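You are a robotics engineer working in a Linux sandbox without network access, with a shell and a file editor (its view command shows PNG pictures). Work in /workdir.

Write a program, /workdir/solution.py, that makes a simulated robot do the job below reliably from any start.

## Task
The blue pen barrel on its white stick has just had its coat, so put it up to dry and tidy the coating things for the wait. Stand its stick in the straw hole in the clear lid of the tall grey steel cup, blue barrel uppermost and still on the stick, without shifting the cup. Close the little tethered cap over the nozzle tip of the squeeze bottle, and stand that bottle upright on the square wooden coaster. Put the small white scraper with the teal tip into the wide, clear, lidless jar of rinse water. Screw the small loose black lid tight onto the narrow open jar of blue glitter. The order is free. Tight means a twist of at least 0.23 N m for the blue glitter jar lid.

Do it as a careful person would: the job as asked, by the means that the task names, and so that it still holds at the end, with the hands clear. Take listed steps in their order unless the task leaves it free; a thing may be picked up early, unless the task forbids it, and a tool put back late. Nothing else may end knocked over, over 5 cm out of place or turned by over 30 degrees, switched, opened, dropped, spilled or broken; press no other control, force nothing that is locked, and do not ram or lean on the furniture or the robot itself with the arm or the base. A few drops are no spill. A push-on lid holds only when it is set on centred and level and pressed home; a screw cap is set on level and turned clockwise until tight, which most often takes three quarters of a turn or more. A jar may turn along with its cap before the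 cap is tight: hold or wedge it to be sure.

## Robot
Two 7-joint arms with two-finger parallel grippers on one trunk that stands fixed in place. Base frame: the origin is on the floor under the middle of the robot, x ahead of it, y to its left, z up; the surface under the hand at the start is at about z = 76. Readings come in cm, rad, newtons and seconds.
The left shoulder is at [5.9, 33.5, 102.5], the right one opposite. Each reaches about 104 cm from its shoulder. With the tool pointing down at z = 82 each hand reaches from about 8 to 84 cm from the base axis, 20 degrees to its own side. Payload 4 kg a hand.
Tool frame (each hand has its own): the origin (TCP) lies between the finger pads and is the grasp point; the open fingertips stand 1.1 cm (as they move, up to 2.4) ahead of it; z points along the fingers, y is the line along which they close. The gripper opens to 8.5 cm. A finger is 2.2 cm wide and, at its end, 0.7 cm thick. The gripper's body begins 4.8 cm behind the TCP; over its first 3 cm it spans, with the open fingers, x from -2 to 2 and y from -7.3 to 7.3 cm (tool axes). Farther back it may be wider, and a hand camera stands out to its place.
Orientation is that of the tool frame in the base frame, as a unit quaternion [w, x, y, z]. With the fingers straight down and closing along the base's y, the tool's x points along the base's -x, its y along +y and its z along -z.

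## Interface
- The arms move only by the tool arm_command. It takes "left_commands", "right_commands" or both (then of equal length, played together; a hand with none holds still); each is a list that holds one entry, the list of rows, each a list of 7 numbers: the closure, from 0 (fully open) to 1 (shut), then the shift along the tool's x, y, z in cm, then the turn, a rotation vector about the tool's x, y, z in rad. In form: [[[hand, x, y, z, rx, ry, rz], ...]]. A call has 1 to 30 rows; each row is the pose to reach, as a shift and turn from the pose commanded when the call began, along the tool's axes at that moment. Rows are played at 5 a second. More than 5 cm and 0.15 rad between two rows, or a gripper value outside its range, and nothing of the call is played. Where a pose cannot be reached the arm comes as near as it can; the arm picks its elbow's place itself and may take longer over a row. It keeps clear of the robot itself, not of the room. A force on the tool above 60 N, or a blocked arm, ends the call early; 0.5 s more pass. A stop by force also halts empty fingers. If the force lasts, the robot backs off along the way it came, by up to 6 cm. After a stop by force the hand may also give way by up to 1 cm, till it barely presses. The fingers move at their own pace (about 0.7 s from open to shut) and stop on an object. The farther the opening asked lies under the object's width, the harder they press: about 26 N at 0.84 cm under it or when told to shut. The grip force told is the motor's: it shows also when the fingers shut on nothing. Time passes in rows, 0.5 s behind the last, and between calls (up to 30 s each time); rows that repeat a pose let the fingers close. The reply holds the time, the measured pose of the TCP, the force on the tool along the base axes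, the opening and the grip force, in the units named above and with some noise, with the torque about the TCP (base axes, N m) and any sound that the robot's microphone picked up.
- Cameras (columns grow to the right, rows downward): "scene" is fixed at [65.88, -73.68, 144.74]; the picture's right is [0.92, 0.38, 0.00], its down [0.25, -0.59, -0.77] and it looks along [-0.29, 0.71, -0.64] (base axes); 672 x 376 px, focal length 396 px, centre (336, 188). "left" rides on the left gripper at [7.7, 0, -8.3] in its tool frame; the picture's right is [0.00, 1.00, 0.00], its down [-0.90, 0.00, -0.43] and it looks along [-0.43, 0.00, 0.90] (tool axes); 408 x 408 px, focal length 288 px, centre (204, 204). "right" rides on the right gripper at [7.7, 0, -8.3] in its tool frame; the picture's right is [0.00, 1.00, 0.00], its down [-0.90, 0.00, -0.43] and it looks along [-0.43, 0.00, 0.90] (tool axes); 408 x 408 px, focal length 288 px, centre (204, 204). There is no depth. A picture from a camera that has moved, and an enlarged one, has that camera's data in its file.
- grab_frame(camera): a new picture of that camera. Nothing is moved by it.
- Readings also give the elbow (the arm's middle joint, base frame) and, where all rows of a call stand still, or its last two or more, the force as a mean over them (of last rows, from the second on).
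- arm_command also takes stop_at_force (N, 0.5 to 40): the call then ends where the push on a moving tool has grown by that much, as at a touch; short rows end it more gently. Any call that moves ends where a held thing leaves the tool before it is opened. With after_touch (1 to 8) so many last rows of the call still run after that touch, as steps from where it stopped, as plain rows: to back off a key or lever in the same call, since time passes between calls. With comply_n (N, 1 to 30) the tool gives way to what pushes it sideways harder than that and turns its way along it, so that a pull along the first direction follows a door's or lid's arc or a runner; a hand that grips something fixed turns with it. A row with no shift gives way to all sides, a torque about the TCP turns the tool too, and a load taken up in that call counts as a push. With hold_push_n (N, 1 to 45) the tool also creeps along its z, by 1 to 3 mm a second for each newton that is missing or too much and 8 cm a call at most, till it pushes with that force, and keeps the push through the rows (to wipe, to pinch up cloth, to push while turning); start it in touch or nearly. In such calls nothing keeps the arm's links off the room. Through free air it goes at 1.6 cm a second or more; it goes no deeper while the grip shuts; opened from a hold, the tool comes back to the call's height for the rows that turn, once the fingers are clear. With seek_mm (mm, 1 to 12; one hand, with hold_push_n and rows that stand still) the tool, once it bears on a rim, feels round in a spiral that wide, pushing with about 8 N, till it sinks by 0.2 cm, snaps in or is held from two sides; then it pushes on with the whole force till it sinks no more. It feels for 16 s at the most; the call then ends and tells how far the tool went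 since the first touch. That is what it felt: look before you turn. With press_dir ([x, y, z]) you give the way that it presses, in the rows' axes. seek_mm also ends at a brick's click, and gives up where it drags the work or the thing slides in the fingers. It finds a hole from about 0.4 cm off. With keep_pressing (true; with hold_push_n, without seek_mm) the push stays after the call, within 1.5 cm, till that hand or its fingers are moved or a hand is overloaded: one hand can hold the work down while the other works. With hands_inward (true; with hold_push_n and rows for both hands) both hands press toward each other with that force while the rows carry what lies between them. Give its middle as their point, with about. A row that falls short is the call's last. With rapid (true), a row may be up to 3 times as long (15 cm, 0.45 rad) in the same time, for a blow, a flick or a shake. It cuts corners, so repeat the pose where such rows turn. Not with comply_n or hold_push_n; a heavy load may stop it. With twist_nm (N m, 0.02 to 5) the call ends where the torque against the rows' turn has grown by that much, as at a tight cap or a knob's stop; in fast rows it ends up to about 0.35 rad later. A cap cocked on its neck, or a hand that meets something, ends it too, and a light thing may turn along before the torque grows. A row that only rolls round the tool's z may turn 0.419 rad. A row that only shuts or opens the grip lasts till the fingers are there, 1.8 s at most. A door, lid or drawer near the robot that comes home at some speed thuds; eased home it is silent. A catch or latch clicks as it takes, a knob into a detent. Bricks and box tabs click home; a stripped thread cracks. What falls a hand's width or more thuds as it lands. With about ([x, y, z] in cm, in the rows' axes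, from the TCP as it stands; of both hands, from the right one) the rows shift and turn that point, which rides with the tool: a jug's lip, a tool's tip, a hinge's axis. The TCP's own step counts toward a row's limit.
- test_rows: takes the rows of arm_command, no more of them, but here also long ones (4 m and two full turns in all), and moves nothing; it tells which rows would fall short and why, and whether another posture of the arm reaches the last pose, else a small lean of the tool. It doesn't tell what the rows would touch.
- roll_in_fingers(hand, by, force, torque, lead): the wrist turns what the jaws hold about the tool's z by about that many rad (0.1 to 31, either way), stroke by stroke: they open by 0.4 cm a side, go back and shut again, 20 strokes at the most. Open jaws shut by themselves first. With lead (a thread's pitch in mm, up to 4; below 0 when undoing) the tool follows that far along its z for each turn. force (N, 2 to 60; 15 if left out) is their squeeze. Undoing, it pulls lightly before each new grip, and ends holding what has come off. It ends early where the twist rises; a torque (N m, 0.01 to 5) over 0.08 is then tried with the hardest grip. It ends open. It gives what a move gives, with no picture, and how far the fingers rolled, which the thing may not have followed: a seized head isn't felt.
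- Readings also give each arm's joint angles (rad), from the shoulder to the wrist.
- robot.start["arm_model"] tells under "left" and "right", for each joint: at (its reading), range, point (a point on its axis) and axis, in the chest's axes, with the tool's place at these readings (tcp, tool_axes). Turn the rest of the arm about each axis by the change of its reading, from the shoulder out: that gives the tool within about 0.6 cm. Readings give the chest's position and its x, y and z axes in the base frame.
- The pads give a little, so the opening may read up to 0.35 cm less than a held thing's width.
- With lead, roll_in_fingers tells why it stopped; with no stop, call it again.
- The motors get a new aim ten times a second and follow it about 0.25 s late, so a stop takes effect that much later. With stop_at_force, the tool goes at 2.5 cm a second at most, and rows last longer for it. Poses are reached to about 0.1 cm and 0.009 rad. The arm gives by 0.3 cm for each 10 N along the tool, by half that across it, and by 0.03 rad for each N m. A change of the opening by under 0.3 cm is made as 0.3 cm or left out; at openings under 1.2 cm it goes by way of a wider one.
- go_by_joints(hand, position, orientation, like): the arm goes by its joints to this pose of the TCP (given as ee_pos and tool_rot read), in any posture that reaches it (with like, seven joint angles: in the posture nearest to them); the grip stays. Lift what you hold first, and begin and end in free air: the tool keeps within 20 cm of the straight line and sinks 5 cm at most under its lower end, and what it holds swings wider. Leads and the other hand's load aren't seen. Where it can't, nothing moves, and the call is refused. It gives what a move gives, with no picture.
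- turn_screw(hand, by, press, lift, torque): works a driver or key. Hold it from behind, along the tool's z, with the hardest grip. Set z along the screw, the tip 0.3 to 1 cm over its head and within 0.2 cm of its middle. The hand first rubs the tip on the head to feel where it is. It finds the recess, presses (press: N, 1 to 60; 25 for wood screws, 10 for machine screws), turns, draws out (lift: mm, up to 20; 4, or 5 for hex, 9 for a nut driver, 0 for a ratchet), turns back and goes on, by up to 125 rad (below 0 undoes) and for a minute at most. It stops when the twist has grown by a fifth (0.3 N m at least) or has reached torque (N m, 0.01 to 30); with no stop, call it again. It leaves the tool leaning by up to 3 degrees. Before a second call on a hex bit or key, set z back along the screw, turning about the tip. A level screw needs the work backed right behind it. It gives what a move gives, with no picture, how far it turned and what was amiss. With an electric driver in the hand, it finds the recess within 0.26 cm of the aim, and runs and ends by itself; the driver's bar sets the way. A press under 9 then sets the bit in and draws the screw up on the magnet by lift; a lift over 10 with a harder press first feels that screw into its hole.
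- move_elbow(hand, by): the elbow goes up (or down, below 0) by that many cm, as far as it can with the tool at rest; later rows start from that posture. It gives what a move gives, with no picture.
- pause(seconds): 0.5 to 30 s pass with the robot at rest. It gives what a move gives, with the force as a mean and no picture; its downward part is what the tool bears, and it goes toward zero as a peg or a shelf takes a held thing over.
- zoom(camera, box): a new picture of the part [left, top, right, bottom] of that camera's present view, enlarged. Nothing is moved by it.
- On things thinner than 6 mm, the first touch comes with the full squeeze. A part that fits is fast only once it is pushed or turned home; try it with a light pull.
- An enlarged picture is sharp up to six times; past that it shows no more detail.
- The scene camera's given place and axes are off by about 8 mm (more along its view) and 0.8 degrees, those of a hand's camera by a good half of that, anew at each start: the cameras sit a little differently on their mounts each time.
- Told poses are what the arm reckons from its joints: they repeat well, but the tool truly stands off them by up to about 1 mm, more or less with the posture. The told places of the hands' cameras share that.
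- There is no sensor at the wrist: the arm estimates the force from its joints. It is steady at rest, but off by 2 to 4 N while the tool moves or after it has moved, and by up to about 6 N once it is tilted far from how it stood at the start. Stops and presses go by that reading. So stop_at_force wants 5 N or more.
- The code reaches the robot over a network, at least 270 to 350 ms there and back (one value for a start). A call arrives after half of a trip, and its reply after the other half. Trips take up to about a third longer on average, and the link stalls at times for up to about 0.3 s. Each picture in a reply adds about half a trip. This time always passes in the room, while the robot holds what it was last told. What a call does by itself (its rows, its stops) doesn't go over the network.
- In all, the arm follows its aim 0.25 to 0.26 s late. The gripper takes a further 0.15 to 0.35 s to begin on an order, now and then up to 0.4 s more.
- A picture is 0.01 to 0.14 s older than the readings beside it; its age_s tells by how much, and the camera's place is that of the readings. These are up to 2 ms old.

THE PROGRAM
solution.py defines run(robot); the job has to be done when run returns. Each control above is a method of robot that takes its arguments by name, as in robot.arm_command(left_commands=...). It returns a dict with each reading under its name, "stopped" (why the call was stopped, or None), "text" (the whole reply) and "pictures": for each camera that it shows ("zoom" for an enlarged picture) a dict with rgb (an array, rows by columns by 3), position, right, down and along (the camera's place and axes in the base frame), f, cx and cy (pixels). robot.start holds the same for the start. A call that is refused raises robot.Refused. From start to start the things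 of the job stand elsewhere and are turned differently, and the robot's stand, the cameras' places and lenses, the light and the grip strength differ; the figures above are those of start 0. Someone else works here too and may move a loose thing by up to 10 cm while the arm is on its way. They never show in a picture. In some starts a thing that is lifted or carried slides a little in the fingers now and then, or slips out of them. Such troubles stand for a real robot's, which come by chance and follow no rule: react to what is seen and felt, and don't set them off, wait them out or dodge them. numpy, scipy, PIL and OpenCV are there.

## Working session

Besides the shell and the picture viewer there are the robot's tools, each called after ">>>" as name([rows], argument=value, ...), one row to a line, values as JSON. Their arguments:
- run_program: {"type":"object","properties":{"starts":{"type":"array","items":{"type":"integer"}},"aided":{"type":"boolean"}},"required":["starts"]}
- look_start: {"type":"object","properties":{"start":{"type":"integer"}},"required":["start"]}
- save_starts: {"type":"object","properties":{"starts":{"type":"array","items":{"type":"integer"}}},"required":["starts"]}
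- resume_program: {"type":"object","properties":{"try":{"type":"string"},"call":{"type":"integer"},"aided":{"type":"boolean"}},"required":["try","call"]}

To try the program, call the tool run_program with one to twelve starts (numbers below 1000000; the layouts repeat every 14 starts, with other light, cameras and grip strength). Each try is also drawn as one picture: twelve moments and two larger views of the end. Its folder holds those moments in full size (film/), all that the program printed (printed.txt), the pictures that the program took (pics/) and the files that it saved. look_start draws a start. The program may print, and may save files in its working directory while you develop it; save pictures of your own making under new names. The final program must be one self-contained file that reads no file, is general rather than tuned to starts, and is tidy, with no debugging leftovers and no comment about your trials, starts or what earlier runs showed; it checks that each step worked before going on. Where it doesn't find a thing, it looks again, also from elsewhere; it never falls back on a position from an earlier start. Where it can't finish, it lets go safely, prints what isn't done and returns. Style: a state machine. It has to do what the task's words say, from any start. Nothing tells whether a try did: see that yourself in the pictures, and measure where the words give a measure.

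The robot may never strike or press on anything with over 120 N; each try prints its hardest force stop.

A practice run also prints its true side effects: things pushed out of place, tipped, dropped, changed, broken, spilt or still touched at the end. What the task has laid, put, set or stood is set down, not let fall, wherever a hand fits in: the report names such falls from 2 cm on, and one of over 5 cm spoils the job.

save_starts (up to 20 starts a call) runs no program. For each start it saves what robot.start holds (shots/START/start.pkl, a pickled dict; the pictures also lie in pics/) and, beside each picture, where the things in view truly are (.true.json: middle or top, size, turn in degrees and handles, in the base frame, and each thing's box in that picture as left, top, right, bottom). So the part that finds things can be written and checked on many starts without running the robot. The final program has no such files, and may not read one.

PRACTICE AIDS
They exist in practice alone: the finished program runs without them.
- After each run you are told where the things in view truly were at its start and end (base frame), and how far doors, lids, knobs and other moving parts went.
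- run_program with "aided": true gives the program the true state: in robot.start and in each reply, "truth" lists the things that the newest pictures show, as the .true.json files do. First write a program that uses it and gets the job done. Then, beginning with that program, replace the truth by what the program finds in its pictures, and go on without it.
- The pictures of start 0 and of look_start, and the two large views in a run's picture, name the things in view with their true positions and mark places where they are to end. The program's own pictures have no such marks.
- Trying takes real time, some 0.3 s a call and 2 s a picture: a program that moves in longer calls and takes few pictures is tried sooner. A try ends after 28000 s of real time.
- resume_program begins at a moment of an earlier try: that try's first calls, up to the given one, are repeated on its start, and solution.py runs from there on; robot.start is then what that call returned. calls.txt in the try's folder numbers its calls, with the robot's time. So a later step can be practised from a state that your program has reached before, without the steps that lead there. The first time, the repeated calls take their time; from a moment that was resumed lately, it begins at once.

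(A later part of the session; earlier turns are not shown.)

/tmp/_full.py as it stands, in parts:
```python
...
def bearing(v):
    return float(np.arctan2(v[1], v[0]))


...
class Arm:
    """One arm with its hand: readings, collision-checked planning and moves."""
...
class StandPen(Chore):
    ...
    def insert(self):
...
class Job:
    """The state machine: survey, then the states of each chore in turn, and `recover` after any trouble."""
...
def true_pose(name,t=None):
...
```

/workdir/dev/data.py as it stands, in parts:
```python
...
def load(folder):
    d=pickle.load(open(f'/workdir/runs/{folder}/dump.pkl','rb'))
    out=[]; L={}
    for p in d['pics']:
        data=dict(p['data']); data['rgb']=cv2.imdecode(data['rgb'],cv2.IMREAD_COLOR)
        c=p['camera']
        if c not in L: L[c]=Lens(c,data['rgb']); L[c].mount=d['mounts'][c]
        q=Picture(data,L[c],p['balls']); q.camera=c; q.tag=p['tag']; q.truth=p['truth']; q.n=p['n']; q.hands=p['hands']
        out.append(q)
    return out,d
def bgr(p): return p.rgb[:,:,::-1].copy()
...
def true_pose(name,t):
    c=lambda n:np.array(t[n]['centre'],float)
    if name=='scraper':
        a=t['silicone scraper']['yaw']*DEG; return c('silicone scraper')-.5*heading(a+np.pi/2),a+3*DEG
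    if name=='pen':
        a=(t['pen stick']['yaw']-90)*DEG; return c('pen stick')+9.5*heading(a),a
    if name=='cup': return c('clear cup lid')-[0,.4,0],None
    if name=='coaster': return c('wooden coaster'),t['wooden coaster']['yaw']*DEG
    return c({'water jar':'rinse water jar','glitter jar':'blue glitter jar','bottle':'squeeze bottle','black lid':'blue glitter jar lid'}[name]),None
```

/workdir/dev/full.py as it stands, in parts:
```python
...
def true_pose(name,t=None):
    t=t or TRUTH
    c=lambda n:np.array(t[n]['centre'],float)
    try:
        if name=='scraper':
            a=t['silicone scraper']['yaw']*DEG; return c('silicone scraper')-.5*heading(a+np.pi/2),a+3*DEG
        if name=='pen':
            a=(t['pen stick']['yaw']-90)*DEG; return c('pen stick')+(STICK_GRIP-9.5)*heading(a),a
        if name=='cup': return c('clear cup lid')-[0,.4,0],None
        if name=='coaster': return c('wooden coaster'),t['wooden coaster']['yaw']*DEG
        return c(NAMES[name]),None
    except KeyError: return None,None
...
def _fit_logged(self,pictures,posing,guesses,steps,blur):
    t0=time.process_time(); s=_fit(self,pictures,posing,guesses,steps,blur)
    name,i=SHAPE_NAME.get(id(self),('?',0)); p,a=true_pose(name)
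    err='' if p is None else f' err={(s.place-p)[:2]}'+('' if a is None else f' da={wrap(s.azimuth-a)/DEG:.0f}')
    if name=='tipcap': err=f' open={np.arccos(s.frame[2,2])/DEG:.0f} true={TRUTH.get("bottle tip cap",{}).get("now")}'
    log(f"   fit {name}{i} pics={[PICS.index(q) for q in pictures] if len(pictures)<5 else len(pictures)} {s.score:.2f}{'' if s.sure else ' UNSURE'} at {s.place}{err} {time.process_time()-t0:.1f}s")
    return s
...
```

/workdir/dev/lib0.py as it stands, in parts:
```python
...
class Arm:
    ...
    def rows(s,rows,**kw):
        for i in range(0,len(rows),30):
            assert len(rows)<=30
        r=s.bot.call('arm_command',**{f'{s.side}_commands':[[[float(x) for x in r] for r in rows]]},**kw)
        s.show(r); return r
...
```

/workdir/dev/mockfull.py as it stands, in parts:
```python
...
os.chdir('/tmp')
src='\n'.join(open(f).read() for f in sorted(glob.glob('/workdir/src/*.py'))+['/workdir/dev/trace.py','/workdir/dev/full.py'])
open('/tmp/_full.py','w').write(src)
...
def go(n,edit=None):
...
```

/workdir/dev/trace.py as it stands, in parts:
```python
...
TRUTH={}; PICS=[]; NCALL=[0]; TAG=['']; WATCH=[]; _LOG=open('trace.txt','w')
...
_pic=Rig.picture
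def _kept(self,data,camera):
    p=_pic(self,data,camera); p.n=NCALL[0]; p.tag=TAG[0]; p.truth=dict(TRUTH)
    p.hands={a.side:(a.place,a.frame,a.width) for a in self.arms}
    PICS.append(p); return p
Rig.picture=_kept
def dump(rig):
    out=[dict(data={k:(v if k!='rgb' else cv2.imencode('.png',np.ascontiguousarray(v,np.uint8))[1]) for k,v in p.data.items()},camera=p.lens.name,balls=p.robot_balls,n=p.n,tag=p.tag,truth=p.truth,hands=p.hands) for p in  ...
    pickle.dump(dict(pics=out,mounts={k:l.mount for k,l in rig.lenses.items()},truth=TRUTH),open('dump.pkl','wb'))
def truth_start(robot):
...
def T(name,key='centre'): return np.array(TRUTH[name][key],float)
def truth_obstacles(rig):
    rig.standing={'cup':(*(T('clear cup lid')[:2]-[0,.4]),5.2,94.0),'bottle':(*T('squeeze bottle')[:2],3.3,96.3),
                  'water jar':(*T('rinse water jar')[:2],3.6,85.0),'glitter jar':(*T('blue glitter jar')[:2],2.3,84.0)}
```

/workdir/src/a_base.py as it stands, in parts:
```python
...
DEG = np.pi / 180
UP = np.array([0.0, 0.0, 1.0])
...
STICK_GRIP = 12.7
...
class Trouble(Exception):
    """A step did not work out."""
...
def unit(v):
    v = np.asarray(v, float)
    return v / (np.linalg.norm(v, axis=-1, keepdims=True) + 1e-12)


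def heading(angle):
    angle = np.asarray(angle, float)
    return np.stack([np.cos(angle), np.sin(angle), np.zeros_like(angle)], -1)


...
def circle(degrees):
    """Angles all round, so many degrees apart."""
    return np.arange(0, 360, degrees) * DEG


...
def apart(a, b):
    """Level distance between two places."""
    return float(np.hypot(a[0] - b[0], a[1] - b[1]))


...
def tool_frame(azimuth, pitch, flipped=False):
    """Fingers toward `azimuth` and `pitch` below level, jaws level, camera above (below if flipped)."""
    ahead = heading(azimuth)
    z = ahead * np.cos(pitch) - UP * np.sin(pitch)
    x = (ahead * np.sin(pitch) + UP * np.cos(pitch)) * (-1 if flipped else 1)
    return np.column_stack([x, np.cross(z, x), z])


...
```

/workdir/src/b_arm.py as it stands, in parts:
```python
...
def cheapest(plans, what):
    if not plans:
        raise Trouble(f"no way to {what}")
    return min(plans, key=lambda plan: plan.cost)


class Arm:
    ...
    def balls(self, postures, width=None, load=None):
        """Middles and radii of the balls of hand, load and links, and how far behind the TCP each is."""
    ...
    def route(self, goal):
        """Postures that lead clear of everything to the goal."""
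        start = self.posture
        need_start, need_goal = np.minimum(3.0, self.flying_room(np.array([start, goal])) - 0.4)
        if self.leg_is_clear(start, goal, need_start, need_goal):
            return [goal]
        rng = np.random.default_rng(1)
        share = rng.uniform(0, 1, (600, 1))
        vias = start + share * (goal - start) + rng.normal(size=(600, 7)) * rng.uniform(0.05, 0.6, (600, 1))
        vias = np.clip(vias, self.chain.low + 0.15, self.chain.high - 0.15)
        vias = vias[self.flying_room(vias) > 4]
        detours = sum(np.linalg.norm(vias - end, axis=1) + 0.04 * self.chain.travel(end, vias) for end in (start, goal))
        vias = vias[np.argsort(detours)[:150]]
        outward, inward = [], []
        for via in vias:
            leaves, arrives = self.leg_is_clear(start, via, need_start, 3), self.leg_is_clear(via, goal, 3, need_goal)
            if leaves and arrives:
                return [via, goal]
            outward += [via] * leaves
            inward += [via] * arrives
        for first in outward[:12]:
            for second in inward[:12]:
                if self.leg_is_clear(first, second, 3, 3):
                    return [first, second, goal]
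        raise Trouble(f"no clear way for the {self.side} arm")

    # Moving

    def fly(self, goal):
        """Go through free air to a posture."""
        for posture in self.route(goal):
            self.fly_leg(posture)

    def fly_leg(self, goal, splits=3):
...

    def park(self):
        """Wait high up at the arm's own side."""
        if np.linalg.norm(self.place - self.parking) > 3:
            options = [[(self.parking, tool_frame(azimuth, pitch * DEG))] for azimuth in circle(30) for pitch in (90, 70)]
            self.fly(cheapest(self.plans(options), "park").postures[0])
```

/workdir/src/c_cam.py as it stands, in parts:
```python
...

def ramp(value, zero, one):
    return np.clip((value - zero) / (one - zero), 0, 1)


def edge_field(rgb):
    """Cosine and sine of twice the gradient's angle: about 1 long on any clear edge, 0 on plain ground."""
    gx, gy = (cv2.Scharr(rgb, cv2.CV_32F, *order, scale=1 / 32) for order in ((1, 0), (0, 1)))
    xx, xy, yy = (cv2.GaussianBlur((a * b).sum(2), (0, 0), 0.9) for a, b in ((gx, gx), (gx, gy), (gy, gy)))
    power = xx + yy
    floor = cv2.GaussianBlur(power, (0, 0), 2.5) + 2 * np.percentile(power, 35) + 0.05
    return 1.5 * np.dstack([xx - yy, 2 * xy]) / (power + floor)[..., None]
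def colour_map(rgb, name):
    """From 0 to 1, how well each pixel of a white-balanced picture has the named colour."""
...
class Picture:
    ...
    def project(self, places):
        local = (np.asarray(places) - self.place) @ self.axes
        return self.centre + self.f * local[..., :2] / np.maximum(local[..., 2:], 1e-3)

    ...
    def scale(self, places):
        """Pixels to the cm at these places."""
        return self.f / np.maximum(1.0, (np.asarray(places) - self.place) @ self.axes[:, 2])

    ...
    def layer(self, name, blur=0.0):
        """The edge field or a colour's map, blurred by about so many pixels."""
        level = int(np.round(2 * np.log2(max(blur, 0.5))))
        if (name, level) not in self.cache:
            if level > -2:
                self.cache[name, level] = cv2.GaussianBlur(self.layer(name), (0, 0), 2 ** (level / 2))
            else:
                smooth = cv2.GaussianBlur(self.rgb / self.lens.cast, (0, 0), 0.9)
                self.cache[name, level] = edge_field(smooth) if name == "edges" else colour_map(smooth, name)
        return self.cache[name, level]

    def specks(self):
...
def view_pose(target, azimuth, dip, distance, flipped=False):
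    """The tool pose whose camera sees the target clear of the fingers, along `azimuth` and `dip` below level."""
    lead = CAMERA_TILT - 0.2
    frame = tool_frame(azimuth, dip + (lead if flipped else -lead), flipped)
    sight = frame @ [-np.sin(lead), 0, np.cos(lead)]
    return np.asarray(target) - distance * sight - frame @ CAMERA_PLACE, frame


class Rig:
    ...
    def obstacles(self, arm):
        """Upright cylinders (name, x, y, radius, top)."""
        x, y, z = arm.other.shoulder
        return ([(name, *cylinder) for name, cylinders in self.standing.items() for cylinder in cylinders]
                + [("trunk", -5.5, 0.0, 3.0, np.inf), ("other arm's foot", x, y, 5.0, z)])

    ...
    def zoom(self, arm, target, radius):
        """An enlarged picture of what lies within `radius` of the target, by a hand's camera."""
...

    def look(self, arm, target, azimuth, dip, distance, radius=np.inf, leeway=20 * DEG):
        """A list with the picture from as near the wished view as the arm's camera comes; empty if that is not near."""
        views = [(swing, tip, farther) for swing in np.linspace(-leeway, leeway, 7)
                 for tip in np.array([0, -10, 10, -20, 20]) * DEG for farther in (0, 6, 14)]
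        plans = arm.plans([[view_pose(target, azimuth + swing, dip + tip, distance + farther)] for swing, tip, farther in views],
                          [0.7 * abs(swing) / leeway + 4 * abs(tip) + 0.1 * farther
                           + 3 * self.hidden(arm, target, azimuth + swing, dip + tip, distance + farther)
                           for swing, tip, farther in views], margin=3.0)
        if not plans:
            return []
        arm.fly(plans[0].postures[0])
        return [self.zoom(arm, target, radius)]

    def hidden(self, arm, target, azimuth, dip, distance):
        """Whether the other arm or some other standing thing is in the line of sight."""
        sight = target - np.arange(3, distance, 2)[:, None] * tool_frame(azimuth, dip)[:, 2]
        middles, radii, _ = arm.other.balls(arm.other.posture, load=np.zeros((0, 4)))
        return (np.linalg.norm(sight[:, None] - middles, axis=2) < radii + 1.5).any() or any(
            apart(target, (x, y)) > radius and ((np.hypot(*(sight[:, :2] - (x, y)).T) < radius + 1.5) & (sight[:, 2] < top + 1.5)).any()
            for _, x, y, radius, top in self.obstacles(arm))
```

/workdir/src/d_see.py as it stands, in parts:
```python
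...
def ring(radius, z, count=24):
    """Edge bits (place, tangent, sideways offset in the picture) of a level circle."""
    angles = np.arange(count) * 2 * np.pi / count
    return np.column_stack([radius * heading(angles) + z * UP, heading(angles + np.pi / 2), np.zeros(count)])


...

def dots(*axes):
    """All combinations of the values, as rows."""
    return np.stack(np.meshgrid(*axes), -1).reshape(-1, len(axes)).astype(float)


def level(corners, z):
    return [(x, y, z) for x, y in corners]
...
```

View /workdir/view/a.png

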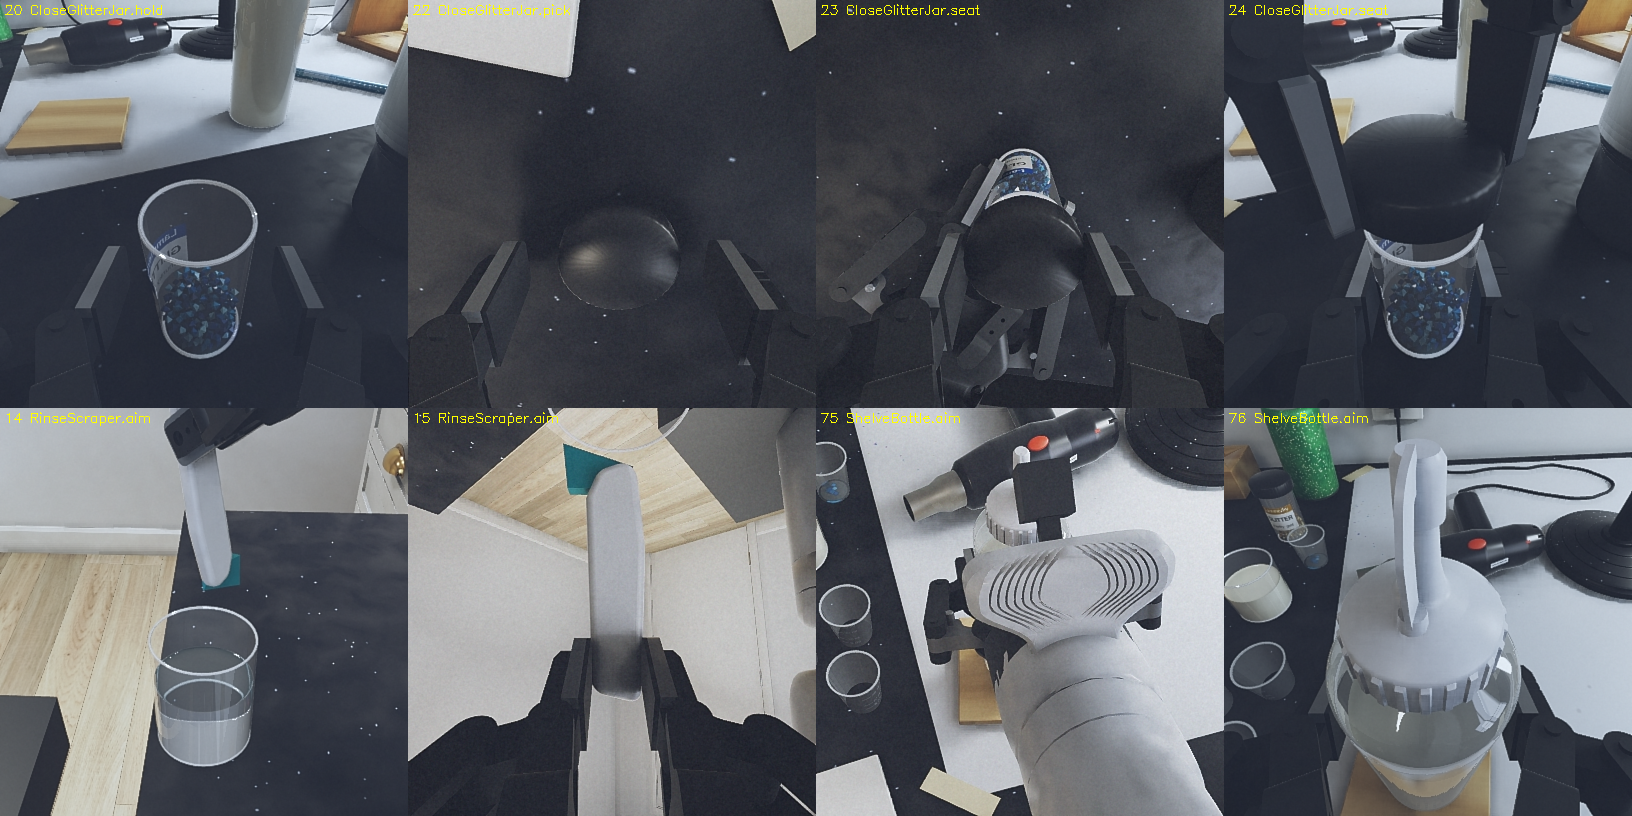

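```bash
cd /workdir && grep seek runs/008_start8/trace.txt | sed -e 's/  */ /g' | cut -c100-420; cat > dev/t_plan.py <<'EOF'
import sys; sys.path.insert(0,'/workdir/dev')
import mockfull as F, numpy as np
M=F.M
orig=M.Arm.plans
def plans(self,options,costs=0.0,**r):
    p=orig(self,options,costs,**r)
    if M.TAG[0] in sys.argv[2].split(','): print(M.TAG[0],self.side,len(options),'x',len(options[0]),'->',len(p),[(round(M.bearing(q.poses[-1][1][:,2])/M.DEG),round(np.arcsin(-q.poses[-1][1][2,2])/M.DEG),round(float(q.cost),1)) for q in p[:6]])
    return p
M.Arm.plans=plans; M.Job.TRIES=1
for n in sys.argv[1].split(','):
    F.go(int(n)); print({k:M.true_pose(k)[0][:2].round(1).tolist() for k in ('scraper','water jar','glitter jar','cup','bottle','black lid','coaster')},M.true_pose('scraper')[1]/M.DEG)
EOF
python3 dev/t_plan.py 1,3,13 CloseGlitterJar.hold | grep -v ^Done | uniq -c; python3 dev/t_plan.py 6,12,4 RinseScraper.pick | grep -v ^Done | uniq -c
```

```text
ush_n': 8, 'seek_mm': 6} ['the left tool went since the first touch: [0.0, -0.08, -0.67]', 'stopped in row 5 (left hand): it sank and bears again, or is held from two sides'] r jar lid:[35.5, 0.5, 83.4] y-79.0 t1
_push_n': 8, 'seek_mm': 6} ['the left tool went since the first touch: [0.22, 0.17, -0.67]', 'stopped in row 5 (left hand): it sank and bears again, or is held from two sides'] r jar lid:[35.4, 0.5, 83.4] y-78.0 t1
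ush_n': 8, 'seek_mm': 6} ['the left tool went since the first touch: [0.02, 0.55, -0.67]', 'stopped in row 5 (left hand): it sank and bears again, or is held from two sides'] r jar lid:[35.5, 0.5, 83.4] y-79.0 t1
      1 --- start 1
      1 CloseGlitterJar.hold left 180 x 2 -> 0 []
      1 CloseGlitterJar.hold right 180 x 2 -> 0 []
      1 Trouble in 'hold' (screw the black lid tight onto the glitter jar): no way to hold the glitter jar
      1 NOT DONE: screw the black lid tight onto the glitter jar
      1 clock 367.4 calls 147 pics 46
      1 cpu 7
      1 {'scraper': [27.7, 15.6], 'water jar': [32.9, 29.1], 'glitter jar': [41.8, 31.4], 'cup': [43.0, -10.0], 'bottle': [58.4, -7.7], 'black lid': [44.0, 20.0], 'coaster': [60.3, 11.5]} -174.0
      1 --- start 3
      1 CloseGlitterJar.hold left 180 x 2 -> 25 [(10, 42, 2.8), (0, 42, 2.8), (-10, 42, 2.9), (20, 36, 3.0), (10, 36, 3.0), (0, 36, 3.1)]
      1 CloseGlitterJar.hold right 24 x 2 -> 24 [(-30, 90, 3.1), (-15, 90, 3.1), (0, 90, 3.1), (15, 90, 3.1), (-45, 90, 3.2), (30, 90, 3.2)]
      1 CloseGlitterJar.hold right 36 x 4 -> 0 []
      1 CloseGlitterJar.hold right 24 x 2 -> 24 [(-30, 90, 2.7), (-15, 90, 2.7), (-45, 90, 2.7), (0, 90, 2.7), (-60, 90, 2.7), (15, 90, 2.7)]
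      1 CloseGlitterJar.hold right 36 x 4 -> 0 []
      1 CloseGlitterJar.hold right 24 x 2 -> 24 [(-45, 90, 2.9), (-30, 90, 2.9), (-15, 90, 2.9), (0, 90, 2.9), (15, 90, 2.9), (30, 90, 2.9)]
      1 CloseGlitterJar.hold right 36 x 4 -> 0 []
      1 CloseGlitterJar.hold right 24 x 2 -> 23 [(-15, 90, 4.2), (-30, 90, 4.2), (0, 90, 4.2), (15, 90, 4.2), (-45, 90, 4.2), (30, 90, 4.2)]
      1 CloseGlitterJar.hold right 36 x 4 -> 0 []
      1 CloseGlitterJar.hold right 24 x 2 -> 24 [(-45, 90, 2.9), (-30, 90, 2.9), (-15, 90, 2.9), (0, 90, 2.9), (15, 90, 2.9), (30, 90, 2.9)]
      1 CloseGlitterJar.hold right 36 x 4 -> 0 []
      1 CloseGlitterJar.hold right 24 x 2 -> 24 [(-45, 90, 2.9), (-30, 90, 2.9), (-15, 90, 2.9), (0, 90, 2.9), (15, 90, 2.9), (30, 90, 2.9)]
      1 CloseGlitterJar.hold right 36 x 4 -> 0 []
      1 CloseGlitterJar.hold right 24 x 2 -> 24 [(-45, 90, 2.9), (-30, 90, 2.9), (-15, 90, 2.9), (0, 90, 2.9), (15, 90, 2.9), (30, 90, 2.9)]
      1 CloseGlitterJar.hold right 36 x 4 -> 0 []
      1 CloseGlitterJar.hold right 24 x 2 -> 24 [(-30, 90, 2.6), (-15, 90, 2.6), (-45, 90, 2.6), (0, 90, 2.6), (-60, 90, 2.6), (15, 90, 2.6)]
      1 CloseGlitterJar.hold right 36 x 4 -> 0 []
      1 CloseGlitterJar.hold right 180 x 2 -> 12 [(-30, 36, 3.6), (-30, 42, 3.7), (-20, 36, 4.0), (-30, 17, 4.1), (-30, 21, 4.1), (-20, 42, 4.2)]
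      1 CloseGlitterJar.hold left 24 x 2 -> 24 [(-45, 90, 0.5), (-60, 90, 0.5), (-30, 90, 0.5), (-15, 90, 0.6), (0, 90, 0.6), (-75, 90, 0.6)]
      1 CloseGlitterJar.hold left 36 x 4 -> 0 []
      1 CloseGlitterJar.hold left 24 x 2 -> 24 [(-45, 90, 0.5), (-60, 90, 0.5), (-30, 90, 0.5), (-15, 90, 0.6), (0, 90, 0.6), (-75, 90, 0.6)]
      1 CloseGlitterJar.hold left 36 x 4 -> 0 []
      1 CloseGlitterJar.hold left 24 x 2 -> 24 [(-45, 90, 0.5), (-60, 90, 0.5), (-30, 90, 0.5), (-15, 90, 0.6), (0, 90, 0.6), (-75, 90, 0.6)]
      1 CloseGlitterJar.hold left 36 x 4 -> 0 []
      1 CloseGlitterJar.hold left 24 x 2 -> 24 [(-45, 90, 0.5), (-60, 90, 0.5), (-30, 90, 0.5), (-15, 90, 0.6), (0, 90, 0.6), (-75, 90, 0.6)]
      1 CloseGlitterJar.hold left 36 x 4 -> 0 []
      1 CloseGlitterJar.hold left 24 x 2 -> 24 [(-45, 90, 0.5), (-60, 90, 0.5), (-30, 90, 0.5), (-15, 90, 0.6), (0, 90, 0.6), (-75, 90, 0.6)]
      1 CloseGlitterJar.hold left 36 x 4 -> 0 []
      1 CloseGlitterJar.hold left 24 x 2 -> 24 [(-45, 90, 0.5), (-60, 90, 0.5), (-30, 90, 0.5), (-15, 90, 0.6), (0, 90, 0.6), (-75, 90, 0.6)]
      1 CloseGlitterJar.hold left 36 x 4 -> 0 []
      1 CloseGlitterJar.hold left 24 x 2 -> 24 [(-45, 90, 0.5), (-60, 90, 0.5), (-30, 90, 0.5), (-15, 90, 0.6), (0, 90, 0.6), (-75, 90, 0.6)]
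      1 CloseGlitterJar.hold left 36 x 4 -> 0 []
      1 CloseGlitterJar.hold left 24 x 2 -> 24 [(-45, 90, 0.5), (-60, 90, 0.5), (-30, 90, 0.5), (-15, 90, 0.6), (0, 90, 0.6), (-75, 90, 0.6)]
      1 CloseGlitterJar.hold left 36 x 4 -> 0 []
      1 Trouble in 'hold' (screw the black lid tight onto the glitter jar): no way to hold the glitter jar
      1 NOT DONE: screw the black lid tight onto the glitter jar
      1 clock 354.7 calls 145 pics 46
      1 cpu 9
      1 {'scraper': [31.5, 7.6], 'water jar': [22.7, 31.3], 'glitter jar': [34.3, -9.8], 'cup': [43.0, -10.0], 'bottle': [69.8, -10.1], 'black lid': [44.0, 20.0], 'coaster': [66.1, 9.1]} 29.000000000000004
      1 --- start 13
      1 CloseGlitterJar.hold left 180 x 2 -> 42 [(0, 26, 2.8), (-30, 26, 2.9), (0, 42, 2.9), (-10, 42, 3.0), (-20, 42, 3.1), (0, 36, 3.2)]
      1 CloseGlitterJar.hold right 24 x 2 -> 12 [(105, 90, 3.6), (0, 90, 3.6), (120, 90, 3.7), (-15, 90, 3.7), (135, 90, 3.7), (150, 90, 3.8)]
      1 CloseGlitterJar.hold right 36 x 4 -> 0 []
      1 CloseGlitterJar.hold right 24 x 2 -> 12 [(105, 90, 3.9), (0, 90, 3.9), (135, 90, 4.0), (120, 90, 4.0), (-15, 90, 4.1), (180, 90, 4.1)]
      1 CloseGlitterJar.hold right 36 x 4 -> 0 []
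      1 CloseGlitterJar.hold right 24 x 2 -> 0 []
      1 CloseGlitterJar.hold right 36 x 4 -> 0 []
      1 CloseGlitterJar.hold right 24 x 2 -> 12 [(105, 90, 3.9), (0, 90, 3.9), (135, 90, 4.0), (120, 90, 4.0), (-15, 90, 4.1), (180, 90, 4.1)]
      1 CloseGlitterJar.hold right 36 x 4 -> 0 []
      1 CloseGlitterJar.hold right 24 x 2 -> 12 [(105, 90, 3.9), (0, 90, 3.9), (135, 90, 4.0), (120, 90, 4.0), (-15, 90, 4.1), (180, 90, 4.1)]
      1 CloseGlitterJar.hold right 36 x 4 -> 0 []
      1 CloseGlitterJar.hold right 24 x 2 -> 12 [(105, 90, 3.9), (0, 90, 3.9), (135, 90, 4.0), (120, 90, 4.0), (-15, 90, 4.1), (180, 90, 4.1)]
      1 CloseGlitterJar.hold right 36 x 4 -> 0 []
      1 CloseGlitterJar.hold right 24 x 2 -> 12 [(105, 90, 3.9), (0, 90, 3.9), (135, 90, 4.0), (120, 90, 4.0), (-15, 90, 4.1), (180, 90, 4.1)]
      1 CloseGlitterJar.hold right 36 x 4 -> 0 []
      1 CloseGlitterJar.hold right 24 x 2 -> 0 []
      1 CloseGlitterJar.hold right 36 x 4 -> 0 []
      1 CloseGlitterJar.hold right 180 x 2 -> 37 [(-60, 36, 3.3), (-40, 42, 3.3), (-70, 36, 3.4), (-50, 36, 3.4), (-50, 42, 3.4), (-60, 42, 3.4)]
      1 CloseGlitterJar.hold left 24 x 2 -> 12 [(0, 90, 1.6), (-15, 90, 1.7), (-75, 90, 1.8), (-30, 90, 1.8), (-60, 90, 1.8), (-45, 90, 1.8)]
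      1 CloseGlitterJar.hold left 36 x 4 -> 0 []
      1 CloseGlitterJar.hold left 24 x 2 -> 12 [(0, 90, 1.6), (-15, 90, 1.7), (-75, 90, 1.8), (-30, 90, 1.8), (-60, 90, 1.8), (-45, 90, 1.8)]
      1 CloseGlitterJar.hold left 36 x 4 -> 0 []
      1 CloseGlitterJar.hold left 24 x 2 -> 12 [(0, 90, 1.6), (-15, 90, 1.7), (-75, 90, 1.8), (-30, 90, 1.8), (-60, 90, 1.8), (-45, 90, 1.8)]
      1 CloseGlitterJar.hold left 36 x 4 -> 0 []
      1 CloseGlitterJar.hold left 24 x 2 -> 12 [(0, 90, 1.6), (-15, 90, 1.7), (-75, 90, 1.8), (-30, 90, 1.8), (-60, 90, 1.8), (-45, 90, 1.8)]
      1 CloseGlitterJar.hold left 36 x 4 -> 0 []
      1 CloseGlitterJar.hold left 24 x 2 -> 12 [(0, 90, 1.6), (-15, 90, 1.7), (-75, 90, 1.8), (-30, 90, 1.8), (-60, 90, 1.8), (-45, 90, 1.8)]
      1 CloseGlitterJar.hold left 36 x 4 -> 0 []
      1 CloseGlitterJar.hold left 24 x 2 -> 12 [(0, 90, 1.6), (-15, 90, 1.7), (-75, 90, 1.8), (-30, 90, 1.8), (-60, 90, 1.8), (-45, 90, 1.8)]
      1 CloseGlitterJar.hold left 36 x 4 -> 0 []
      1 CloseGlitterJar.hold left 24 x 2 -> 12 [(0, 90, 1.6), (-15, 90, 1.7), (-75, 90, 1.8), (-30, 90, 1.8), (-60, 90, 1.8), (-45, 90, 1.8)]
      1 CloseGlitterJar.hold left 36 x 4 -> 0 []
      1 CloseGlitterJar.hold left 24 x 2 -> 12 [(0, 90, 1.6), (-15, 90, 1.7), (-75, 90, 1.8), (-30, 90, 1.8), (-60, 90, 1.8), (-45, 90, 1.8)]
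      1 CloseGlitterJar.hold left 36 x 4 -> 0 []
      1 Trouble in 'hold' (screw the black lid tight onto the glitter jar): no way to hold the glitter jar
      1 NOT DONE: screw the black lid tight onto the glitter jar
      1 clock 349.9 calls 146 pics 46
      1 cpu 8
      1 {'scraper': [51.2, 0.9], 'water jar': [37.4, 25.1], 'glitter jar': [36.8, -16.6], 'cup': [48.0, -15.0], 'bottle': [76.9, 5.5], 'black lid': [44.0, 20.0], 'coaster': [68.7, -6.4]} 37.0
      1 --- start 6
      1 RinseScraper.pick left 6 x 2 -> 0 []
      1 RinseScraper.pick right 6 x 2 -> 0 []
      1 Trouble in 'pick' (put the scraper into the jar of rinse water): no way to take the scraper to its place
      1 NOT DONE: put the scraper into the jar of rinse water
      1 clock 363.6 calls 159 pics 49
      1 cpu 8
      1 {'scraper': [39.2, 2.0], 'water jar': [30.9, 30.6], 'glitter jar': [37.9, 12.1], 'cup': [48.0, -10.0], 'bottle': [78.2, 12.3], 'black lid': [49.0, 20.0], 'coaster': [64.8, 4.1]} 126.99999999999999
      1 --- start 12
      1 RinseScraper.pick left 6 x 2 -> 0 []
      1 RinseScraper.pick right 6 x 2 -> 0 []
      1 Trouble in 'pick' (put the scraper into the jar of rinse water): no way to take the scraper to its place
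      1 NOT DONE: put the scraper into the jar of rinse water
      1 clock 346.9 calls 154 pics 49
      1 cpu 8
      1 {'scraper': [30.3, -2.3], 'water jar': [43.5, 6.2], 'glitter jar': [33.2, 11.3], 'cup': [43.0, -10.0], 'bottle': [72.1, 13.9], 'black lid': [44.0, 20.0], 'coaster': [59.7, 4.3]} 171.0
      1 --- start 4
      1 RinseScraper.pick left 6 x 2 -> 3 [(21, 77, 0.9), (21, 66, 1.6), (21, 77, 3.0)]
      1 RinseScraper.pick left 54 x 2 -> 14 [(80, 25, 1.4), (-80, 25, 1.4), (-60, 25, 1.5), (-80, 13, 1.8), (80, 13, 1.8), (-60, 13, 1.9)]
      1 RinseScraper.pick left 54 x 2 -> 21 [(-100, 36, 1.1), (-80, 36, 1.2), (80, 36, 1.2), (100, 36, 1.2), (80, 24, 1.3), (120, 36, 1.4)]
      1 RinseScraper.pick left 54 x 2 -> 18 [(-80, 25, 1.5), (-80, 13, 1.9), (-60, 25, 1.9), (-80, 1, 1.9), (-60, 1, 2.1), (-60, 13, 2.2)]
      1 RinseScraper.pick right 6 x 2 -> 3 [(21, 77, 2.2), (21, 66, 2.9), (21, 77, 4.4)]
      1 RinseScraper.pick right 54 x 2 -> 8 [(40, 25, 1.6), (60, 25, 1.6), (40, 13, 1.7), (80, 25, 1.9), (80, 13, 2.1), (60, 13, 2.4)]
      1 RinseScraper.pick right 54 x 2 -> 11 [(100, 36, 1.2), (80, 36, 1.5), (40, 24, 1.5), (40, 36, 1.6), (60, 36, 1.7), (80, 24, 1.8)]
      1 RinseScraper.pick right 54 x 2 -> 10 [(60, 25, 1.5), (40, 25, 1.7), (60, 13, 1.7), (80, 13, 1.8), (40, 1, 1.8), (80, 25, 1.9)]
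      1 Trouble in 'find' (screw the black lid tight onto the glitter jar): no clear way for the right arm
      3 Trouble in 'recover' (screw the black lid tight onto the glitter jar): no clear way for the right arm
      1 NOT DONE: screw the black lid tight onto the glitter jar
      1 NOT DONE: close the tip cap of the squeeze bottle
      1 NOT DONE: stand the squeeze bottle on the coaster
      1 NOT DONE: stand the pen's stick in the straw hole of the cup
      1 clock 87.3 calls 41 pics 16
      1 cpu 4
      1 {'scraper': [44.9, 10.2], 'water jar': [41.5, 37.0], 'glitter jar': [30.6, 0.9], 'cup': [43.0, -10.0], 'bottle': [74.0, 13.1], 'black lid': [44.0, 20.0], 'coaster': [61.5, -4.9]} 21.0
```

```bash
cd /workdir && python3 - <<'EOF'
def sub(path,a,b,n=1):
    s=open(path).read(); assert s.count(a)==n,(path,a,s.count(a)); open(path,'w').write(s.replace(a,b))
# light cache
sub('src/c_cam.py','''        level = int(np.round(2 * np.log2(max(blur, 0.5))))
        if (name, level) not in self.cache:
            if level > -2:
                self.cache[name, level] = cv2.GaussianBlur(self.layer(name), (0, 0), 2 ** (level / 2))
            else:
                smooth = cv2.GaussianBlur(self.rgb / self.lens.cast, (0, 0), 0.9)
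                self.cache[name, level] = edge_field(smooth) if name == "edges" else colour_map(smooth, name)
        return self.cache[name, level]
''','''        if name not in self.cache:
            smooth = cv2.GaussianBlur(self.rgb / self.lens.cast, (0, 0), 0.9)
            self.cache[name] = edge_field(smooth) if name == "edges" else colour_map(smooth, name)
        return cv2.GaussianBlur(self.cache[name], (0, 0), float(blur)) if blur > 0.6 else self.cache[name]
''')
# routes
sub('src/b_arm.py','''        """Postures that lead clear of everything to the goal."""''','''        """Postures that lead clear of everything to the goal; none if no way is found."""''')
sub('src/b_arm.py','''        raise Trouble(f"no clear way for the {self.side} arm")

    # Moving

    def fly(self, goal):
        """Go through free air to a posture."""
        for posture in self.route(goal):
            self.fly_leg(posture)
''','''        return []

    # Moving

    def fly(self, goal):
        """Go through free air to a posture; whether there was a way."""
        route = self.route(goal)
        for posture in route:
            self.fly_leg(posture)
        return bool(route)

    def begin(self, plans, what):
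        """Go to the start of the first of the plans to which there is a way, and return that plan."""
        for plan in plans[:6]:
            if self.fly(plan.postures[0]):
                return plan
        raise Trouble(f"no way for the {self.side} arm to {what}")
''')
sub('src/b_arm.py','''    def park(self):
        """Wait high up at the arm's own side."""
        if np.linalg.norm(self.place - self.parking) > 3:
            options = [[(self.parking, tool_frame(azimuth, pitch * DEG))] for azimuth in circle(30) for pitch in (90, 70)]
            self.fly(cheapest(self.plans(options), "park").postures[0])
''','''    def park(self, ask_for_room=True):
        """Wait high up at the arm's own side; the other arm goes first if it is in the way."""
        if np.linalg.norm(self.place - self.parking) < 3:
            return
        options = [[(self.parking, tool_frame(azimuth, pitch * DEG))] for azimuth in circle(30) for pitch in (90, 70)]
        if not any(self.fly(plan.postures[0]) for plan in self.plans(options)[:1]):
            if ask_for_room and not self.other.way_out:
                self.other.park(ask_for_room=False)
            self.begin(self.plans(options), "park")
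''')
sub('src/c_cam.py','''    def look(self, arm, target, azimuth, dip, distance, radius=np.inf, leeway=20 * DEG):
        """A list with the picture from as near the wished view as the arm's camera comes; empty if that is not near."""
        views = [(swing, tip, farther) for swing in np.linspace(-leeway, leeway, 7)
                 for tip in np.array([0, -10, 10, -20, 20]) * DEG for farther in (0, 6, 14)]
        plans = arm.plans([[view_pose(target, azimuth + swing, dip + tip, distance + farther)] for swing, tip, farther in views],
                          [0.7 * abs(swing) / leeway + 4 * abs(tip) + 0.1 * farther
                           + 3 * self.hidden(arm, target, azimuth + swing, dip + tip, distance + farther)
                           for swing, tip, farther in views], margin=3.0)
        if not plans:
            return []
        arm.fly(plans[0].postures[0])
        return [self.zoom(arm, target, radius)]

    def hidden(self, arm, target, azimuth, dip, distance):
        """Whether the other arm or some other standing thing is in the line of sight."""
        sight = target - np.arange(3, distance, 2)[:, None] * tool_frame(azimuth, dip)[:, 2]
        middles, radii, _ = arm.other.balls(arm.other.posture, load=np.zeros((0, 4)))
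        return (np.linalg.norm(sight[:, None] - middles, axis=2) < radii + 1.5).any() or any(
            apart(target, (x, y)) > radius and ((np.hypot(*(sight[:, :2] - (x, y)).T) < radius + 1.5) & (sight[:, 2] < top + 1.5)).any()
            for _, x, y, radius, top in self.obstacles(arm))
''','''    def look(self, arm, target, azimuth, dip, distance, radius=np.inf, leeway=20, unlike=()):
        """A list with the picture from about the wished view, the more `unlike` earlier pictures the better; or an empty one."""
        changes = dots(np.arange(-leeway, leeway + 1, 10) * DEG, np.arange(-20, 21, 10) * DEG, (0, 6, 14))
        views = changes + (azimuth, dip, distance)
        sights = heading(views[:, 0]) * np.cos(views[:, 1:2]) - UP * np.sin(views[:, 1:2])
        costs = np.abs(changes) @ (40 / leeway, 4, 0.1) + 6 * self.hidden(arm, target, target - sights * views[:, 2:])
        for picture in unlike:
            costs += 3 * ramp(np.abs(sights @ unit(target - picture.place)), 0.7, 1)
        plans = arm.plans([[view_pose(target, *view)] for view in views], costs, margin=3.0, tries=4)
        return [self.zoom(arm, target, radius)] if any(arm.fly(plan.postures[0]) for plan in plans[:24:4]) else []

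    def hidden(self, arm, target, eyes):
        """From 0 to 1 for each eye, how much the other arm or some other standing thing is in its line of sight."""
        lines = np.linspace(target, eyes, 14, axis=1)[:, 2:]
        middles, radii, _ = arm.other.balls(arm.other.posture, load=np.zeros((0, 4)))
        gap = (np.linalg.norm(lines[:, :, None] - middles, axis=3) - radii).min(2)
        for _, x, y, radius, top in self.obstacles(arm):
            if apart(target, (x, y)) > radius:
                gap = np.minimum(gap, np.maximum(np.linalg.norm(lines[..., :2] - (x, y), axis=2) - radius, lines[..., 2] - top))
        return ramp(gap.min(1), 3.5, 0)
''')
sub('src/d_see.py','''def dots(*axes):
    """All combinations of the values, as rows."""
    return np.stack(np.meshgrid(*axes), -1).reshape(-1, len(axes)).astype(float)


''','')
sub('src/c_cam.py','''def ramp(value, zero, one):
    return np.clip((value - zero) / (one - zero), 0, 1)


''','')
sub('src/a_base.py','''def heading(angle):''','''def ramp(value, zero, one):
    return np.clip((value - zero) / (one - zero), 0, 1)


def dots(*axes):
    """All combinations of the values, as rows."""
    return np.stack(np.meshgrid(*axes), -1).reshape(-1, len(axes)).astype(float)


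def heading(angle):''')
# dev: keep only encoded pictures
sub('dev/trace.py','''    p=_pic(self,data,camera); p.n=NCALL[0]; p.tag=TAG[0]; p.truth=dict(TRUTH)
    p.hands={a.side:(a.place,a.frame,a.width) for a in self.arms}
    PICS.append(p); return p''','''    p=_pic(self,data,camera); p.index=len(PICS)
    PICS.append(dict(data={k:(v if k!='rgb' else cv2.imencode('.png',np.ascontiguousarray(v,np.uint8))[1]) for k,v in data.items()},camera=camera,balls=p.robot_balls,n=NCALL[0],tag=TAG[0],truth=dict(TRUTH),
        hands={a.side:(a.place,a.frame,a.width) for a in self.arms},held={a.side:(a.held.thing.name,a.held.place,a.held.frame) for a in self.arms if a.held}))
    return p''')
s=open('dev/trace.py').read()
i=s.index('    out=[dict(data'); j=s.index('    pickle.dump')
s=s[:i]+s[j:].replace('pics=out','pics=PICS'); s=s[:s.index('def truth_obstacles')]
open('dev/trace.py','w').write(s)
sub('dev/full.py','PICS.index(q)','q.index')
sub('dev/data.py',"q.hands=p['hands']","q.hands=p['hands']; q.held=p.get('held')")
sub('dev/data.py',"9.5*heading(a)","(STICK_GRIP-9.5)*heading(a)")
EOF
cat > tools/sub.py <<'EOF'
def sub(path,a,b,n=1):
    path='/workdir/'+path
    s=open(path).read(); assert s.count(a)==n,(path,a,s.count(a)); open(path,'w').write(s.replace(a,b))
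def between(path,a,b,new):
    """replace from the start of a up to (not including) b"""
    path='/workdir/'+path
    s=open(path).read(); assert s.count(a)==1,(path,a,s.count(a)); i=s.index(a); j=s.index(b,i+1) if b else len(s); open(path,'w').write(s[:i]+new+s[j:])
EOF
cat > dev/t_lid.py <<'EOF'
import sys; sys.path.insert(0,'/workdir/dev')
from data import *
P,d=load('009_start2')
ims=[]
for i in (22,23,24,35,36,44,45,61):
    p=P[i]; t=p.truth['blue glitter jar lid']; c=np.array(t['centre']); print(i,t['centre'],t['size'],t['foot_top_z'],t['n'],p.n)
    im=np.clip((bgr(p)/255.)**.6*330-40,0,255).astype(np.uint8); u=p.project(c); h=int(3.4*p.scale(c)); k=400/(2*h)
    M=np.array([[k,0,200-k*u[0]],[0,k,200-k*u[1]]]); im=cv2.warpAffine(im,M,(400,400),flags=cv2.INTER_CUBIC)
    for r,z,col in((2.35,-.6,(0,0,255)),(2.35,.5,(0,255,0))):
        for q in p.project(c+ring(r,z,24)[:,:3]): cv2.circle(im,tuple(int(v) for v in M@[*q,1]),1,col,-1)
    ims.append(im)
cv2.imwrite('/workdir/view/a.png',np.vstack([np.hstack(ims[:4]),np.hstack(ims[4:])]))
EOF
python3 dev/t_lid.py
```

```text
22 [49.0, 25.0, 76.6] [4.7, 4.7, 1.2] [76.0, 77.2] 66 66
23 [46.2, 10.8, 85.4] [4.7, 4.7, 1.2] [84.8, 86.1] 72 72
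24 [46.2, 10.8, 85.4] [4.7, 4.7, 1.2] [84.8, 86.1] 73 73
35 [46.1, 11.3, 83.4] [4.7, 4.7, 1.2] [82.8, 84.0] 109 109
36 [46.1, 11.3, 83.4] [4.7, 4.7, 1.2] [82.8, 84.0] 111 111
44 [46.1, 11.3, 83.4] [4.7, 4.7, 1.2] [82.8, 84.0] 135 135
45 [46.0, 11.4, 83.4] [4.7, 4.7, 1.2] [82.8, 84.1] 141 141
61 [46.0, 11.4, 83.3] [4.7, 4.7, 1.2] [82.7, 83.9] 192 192
```

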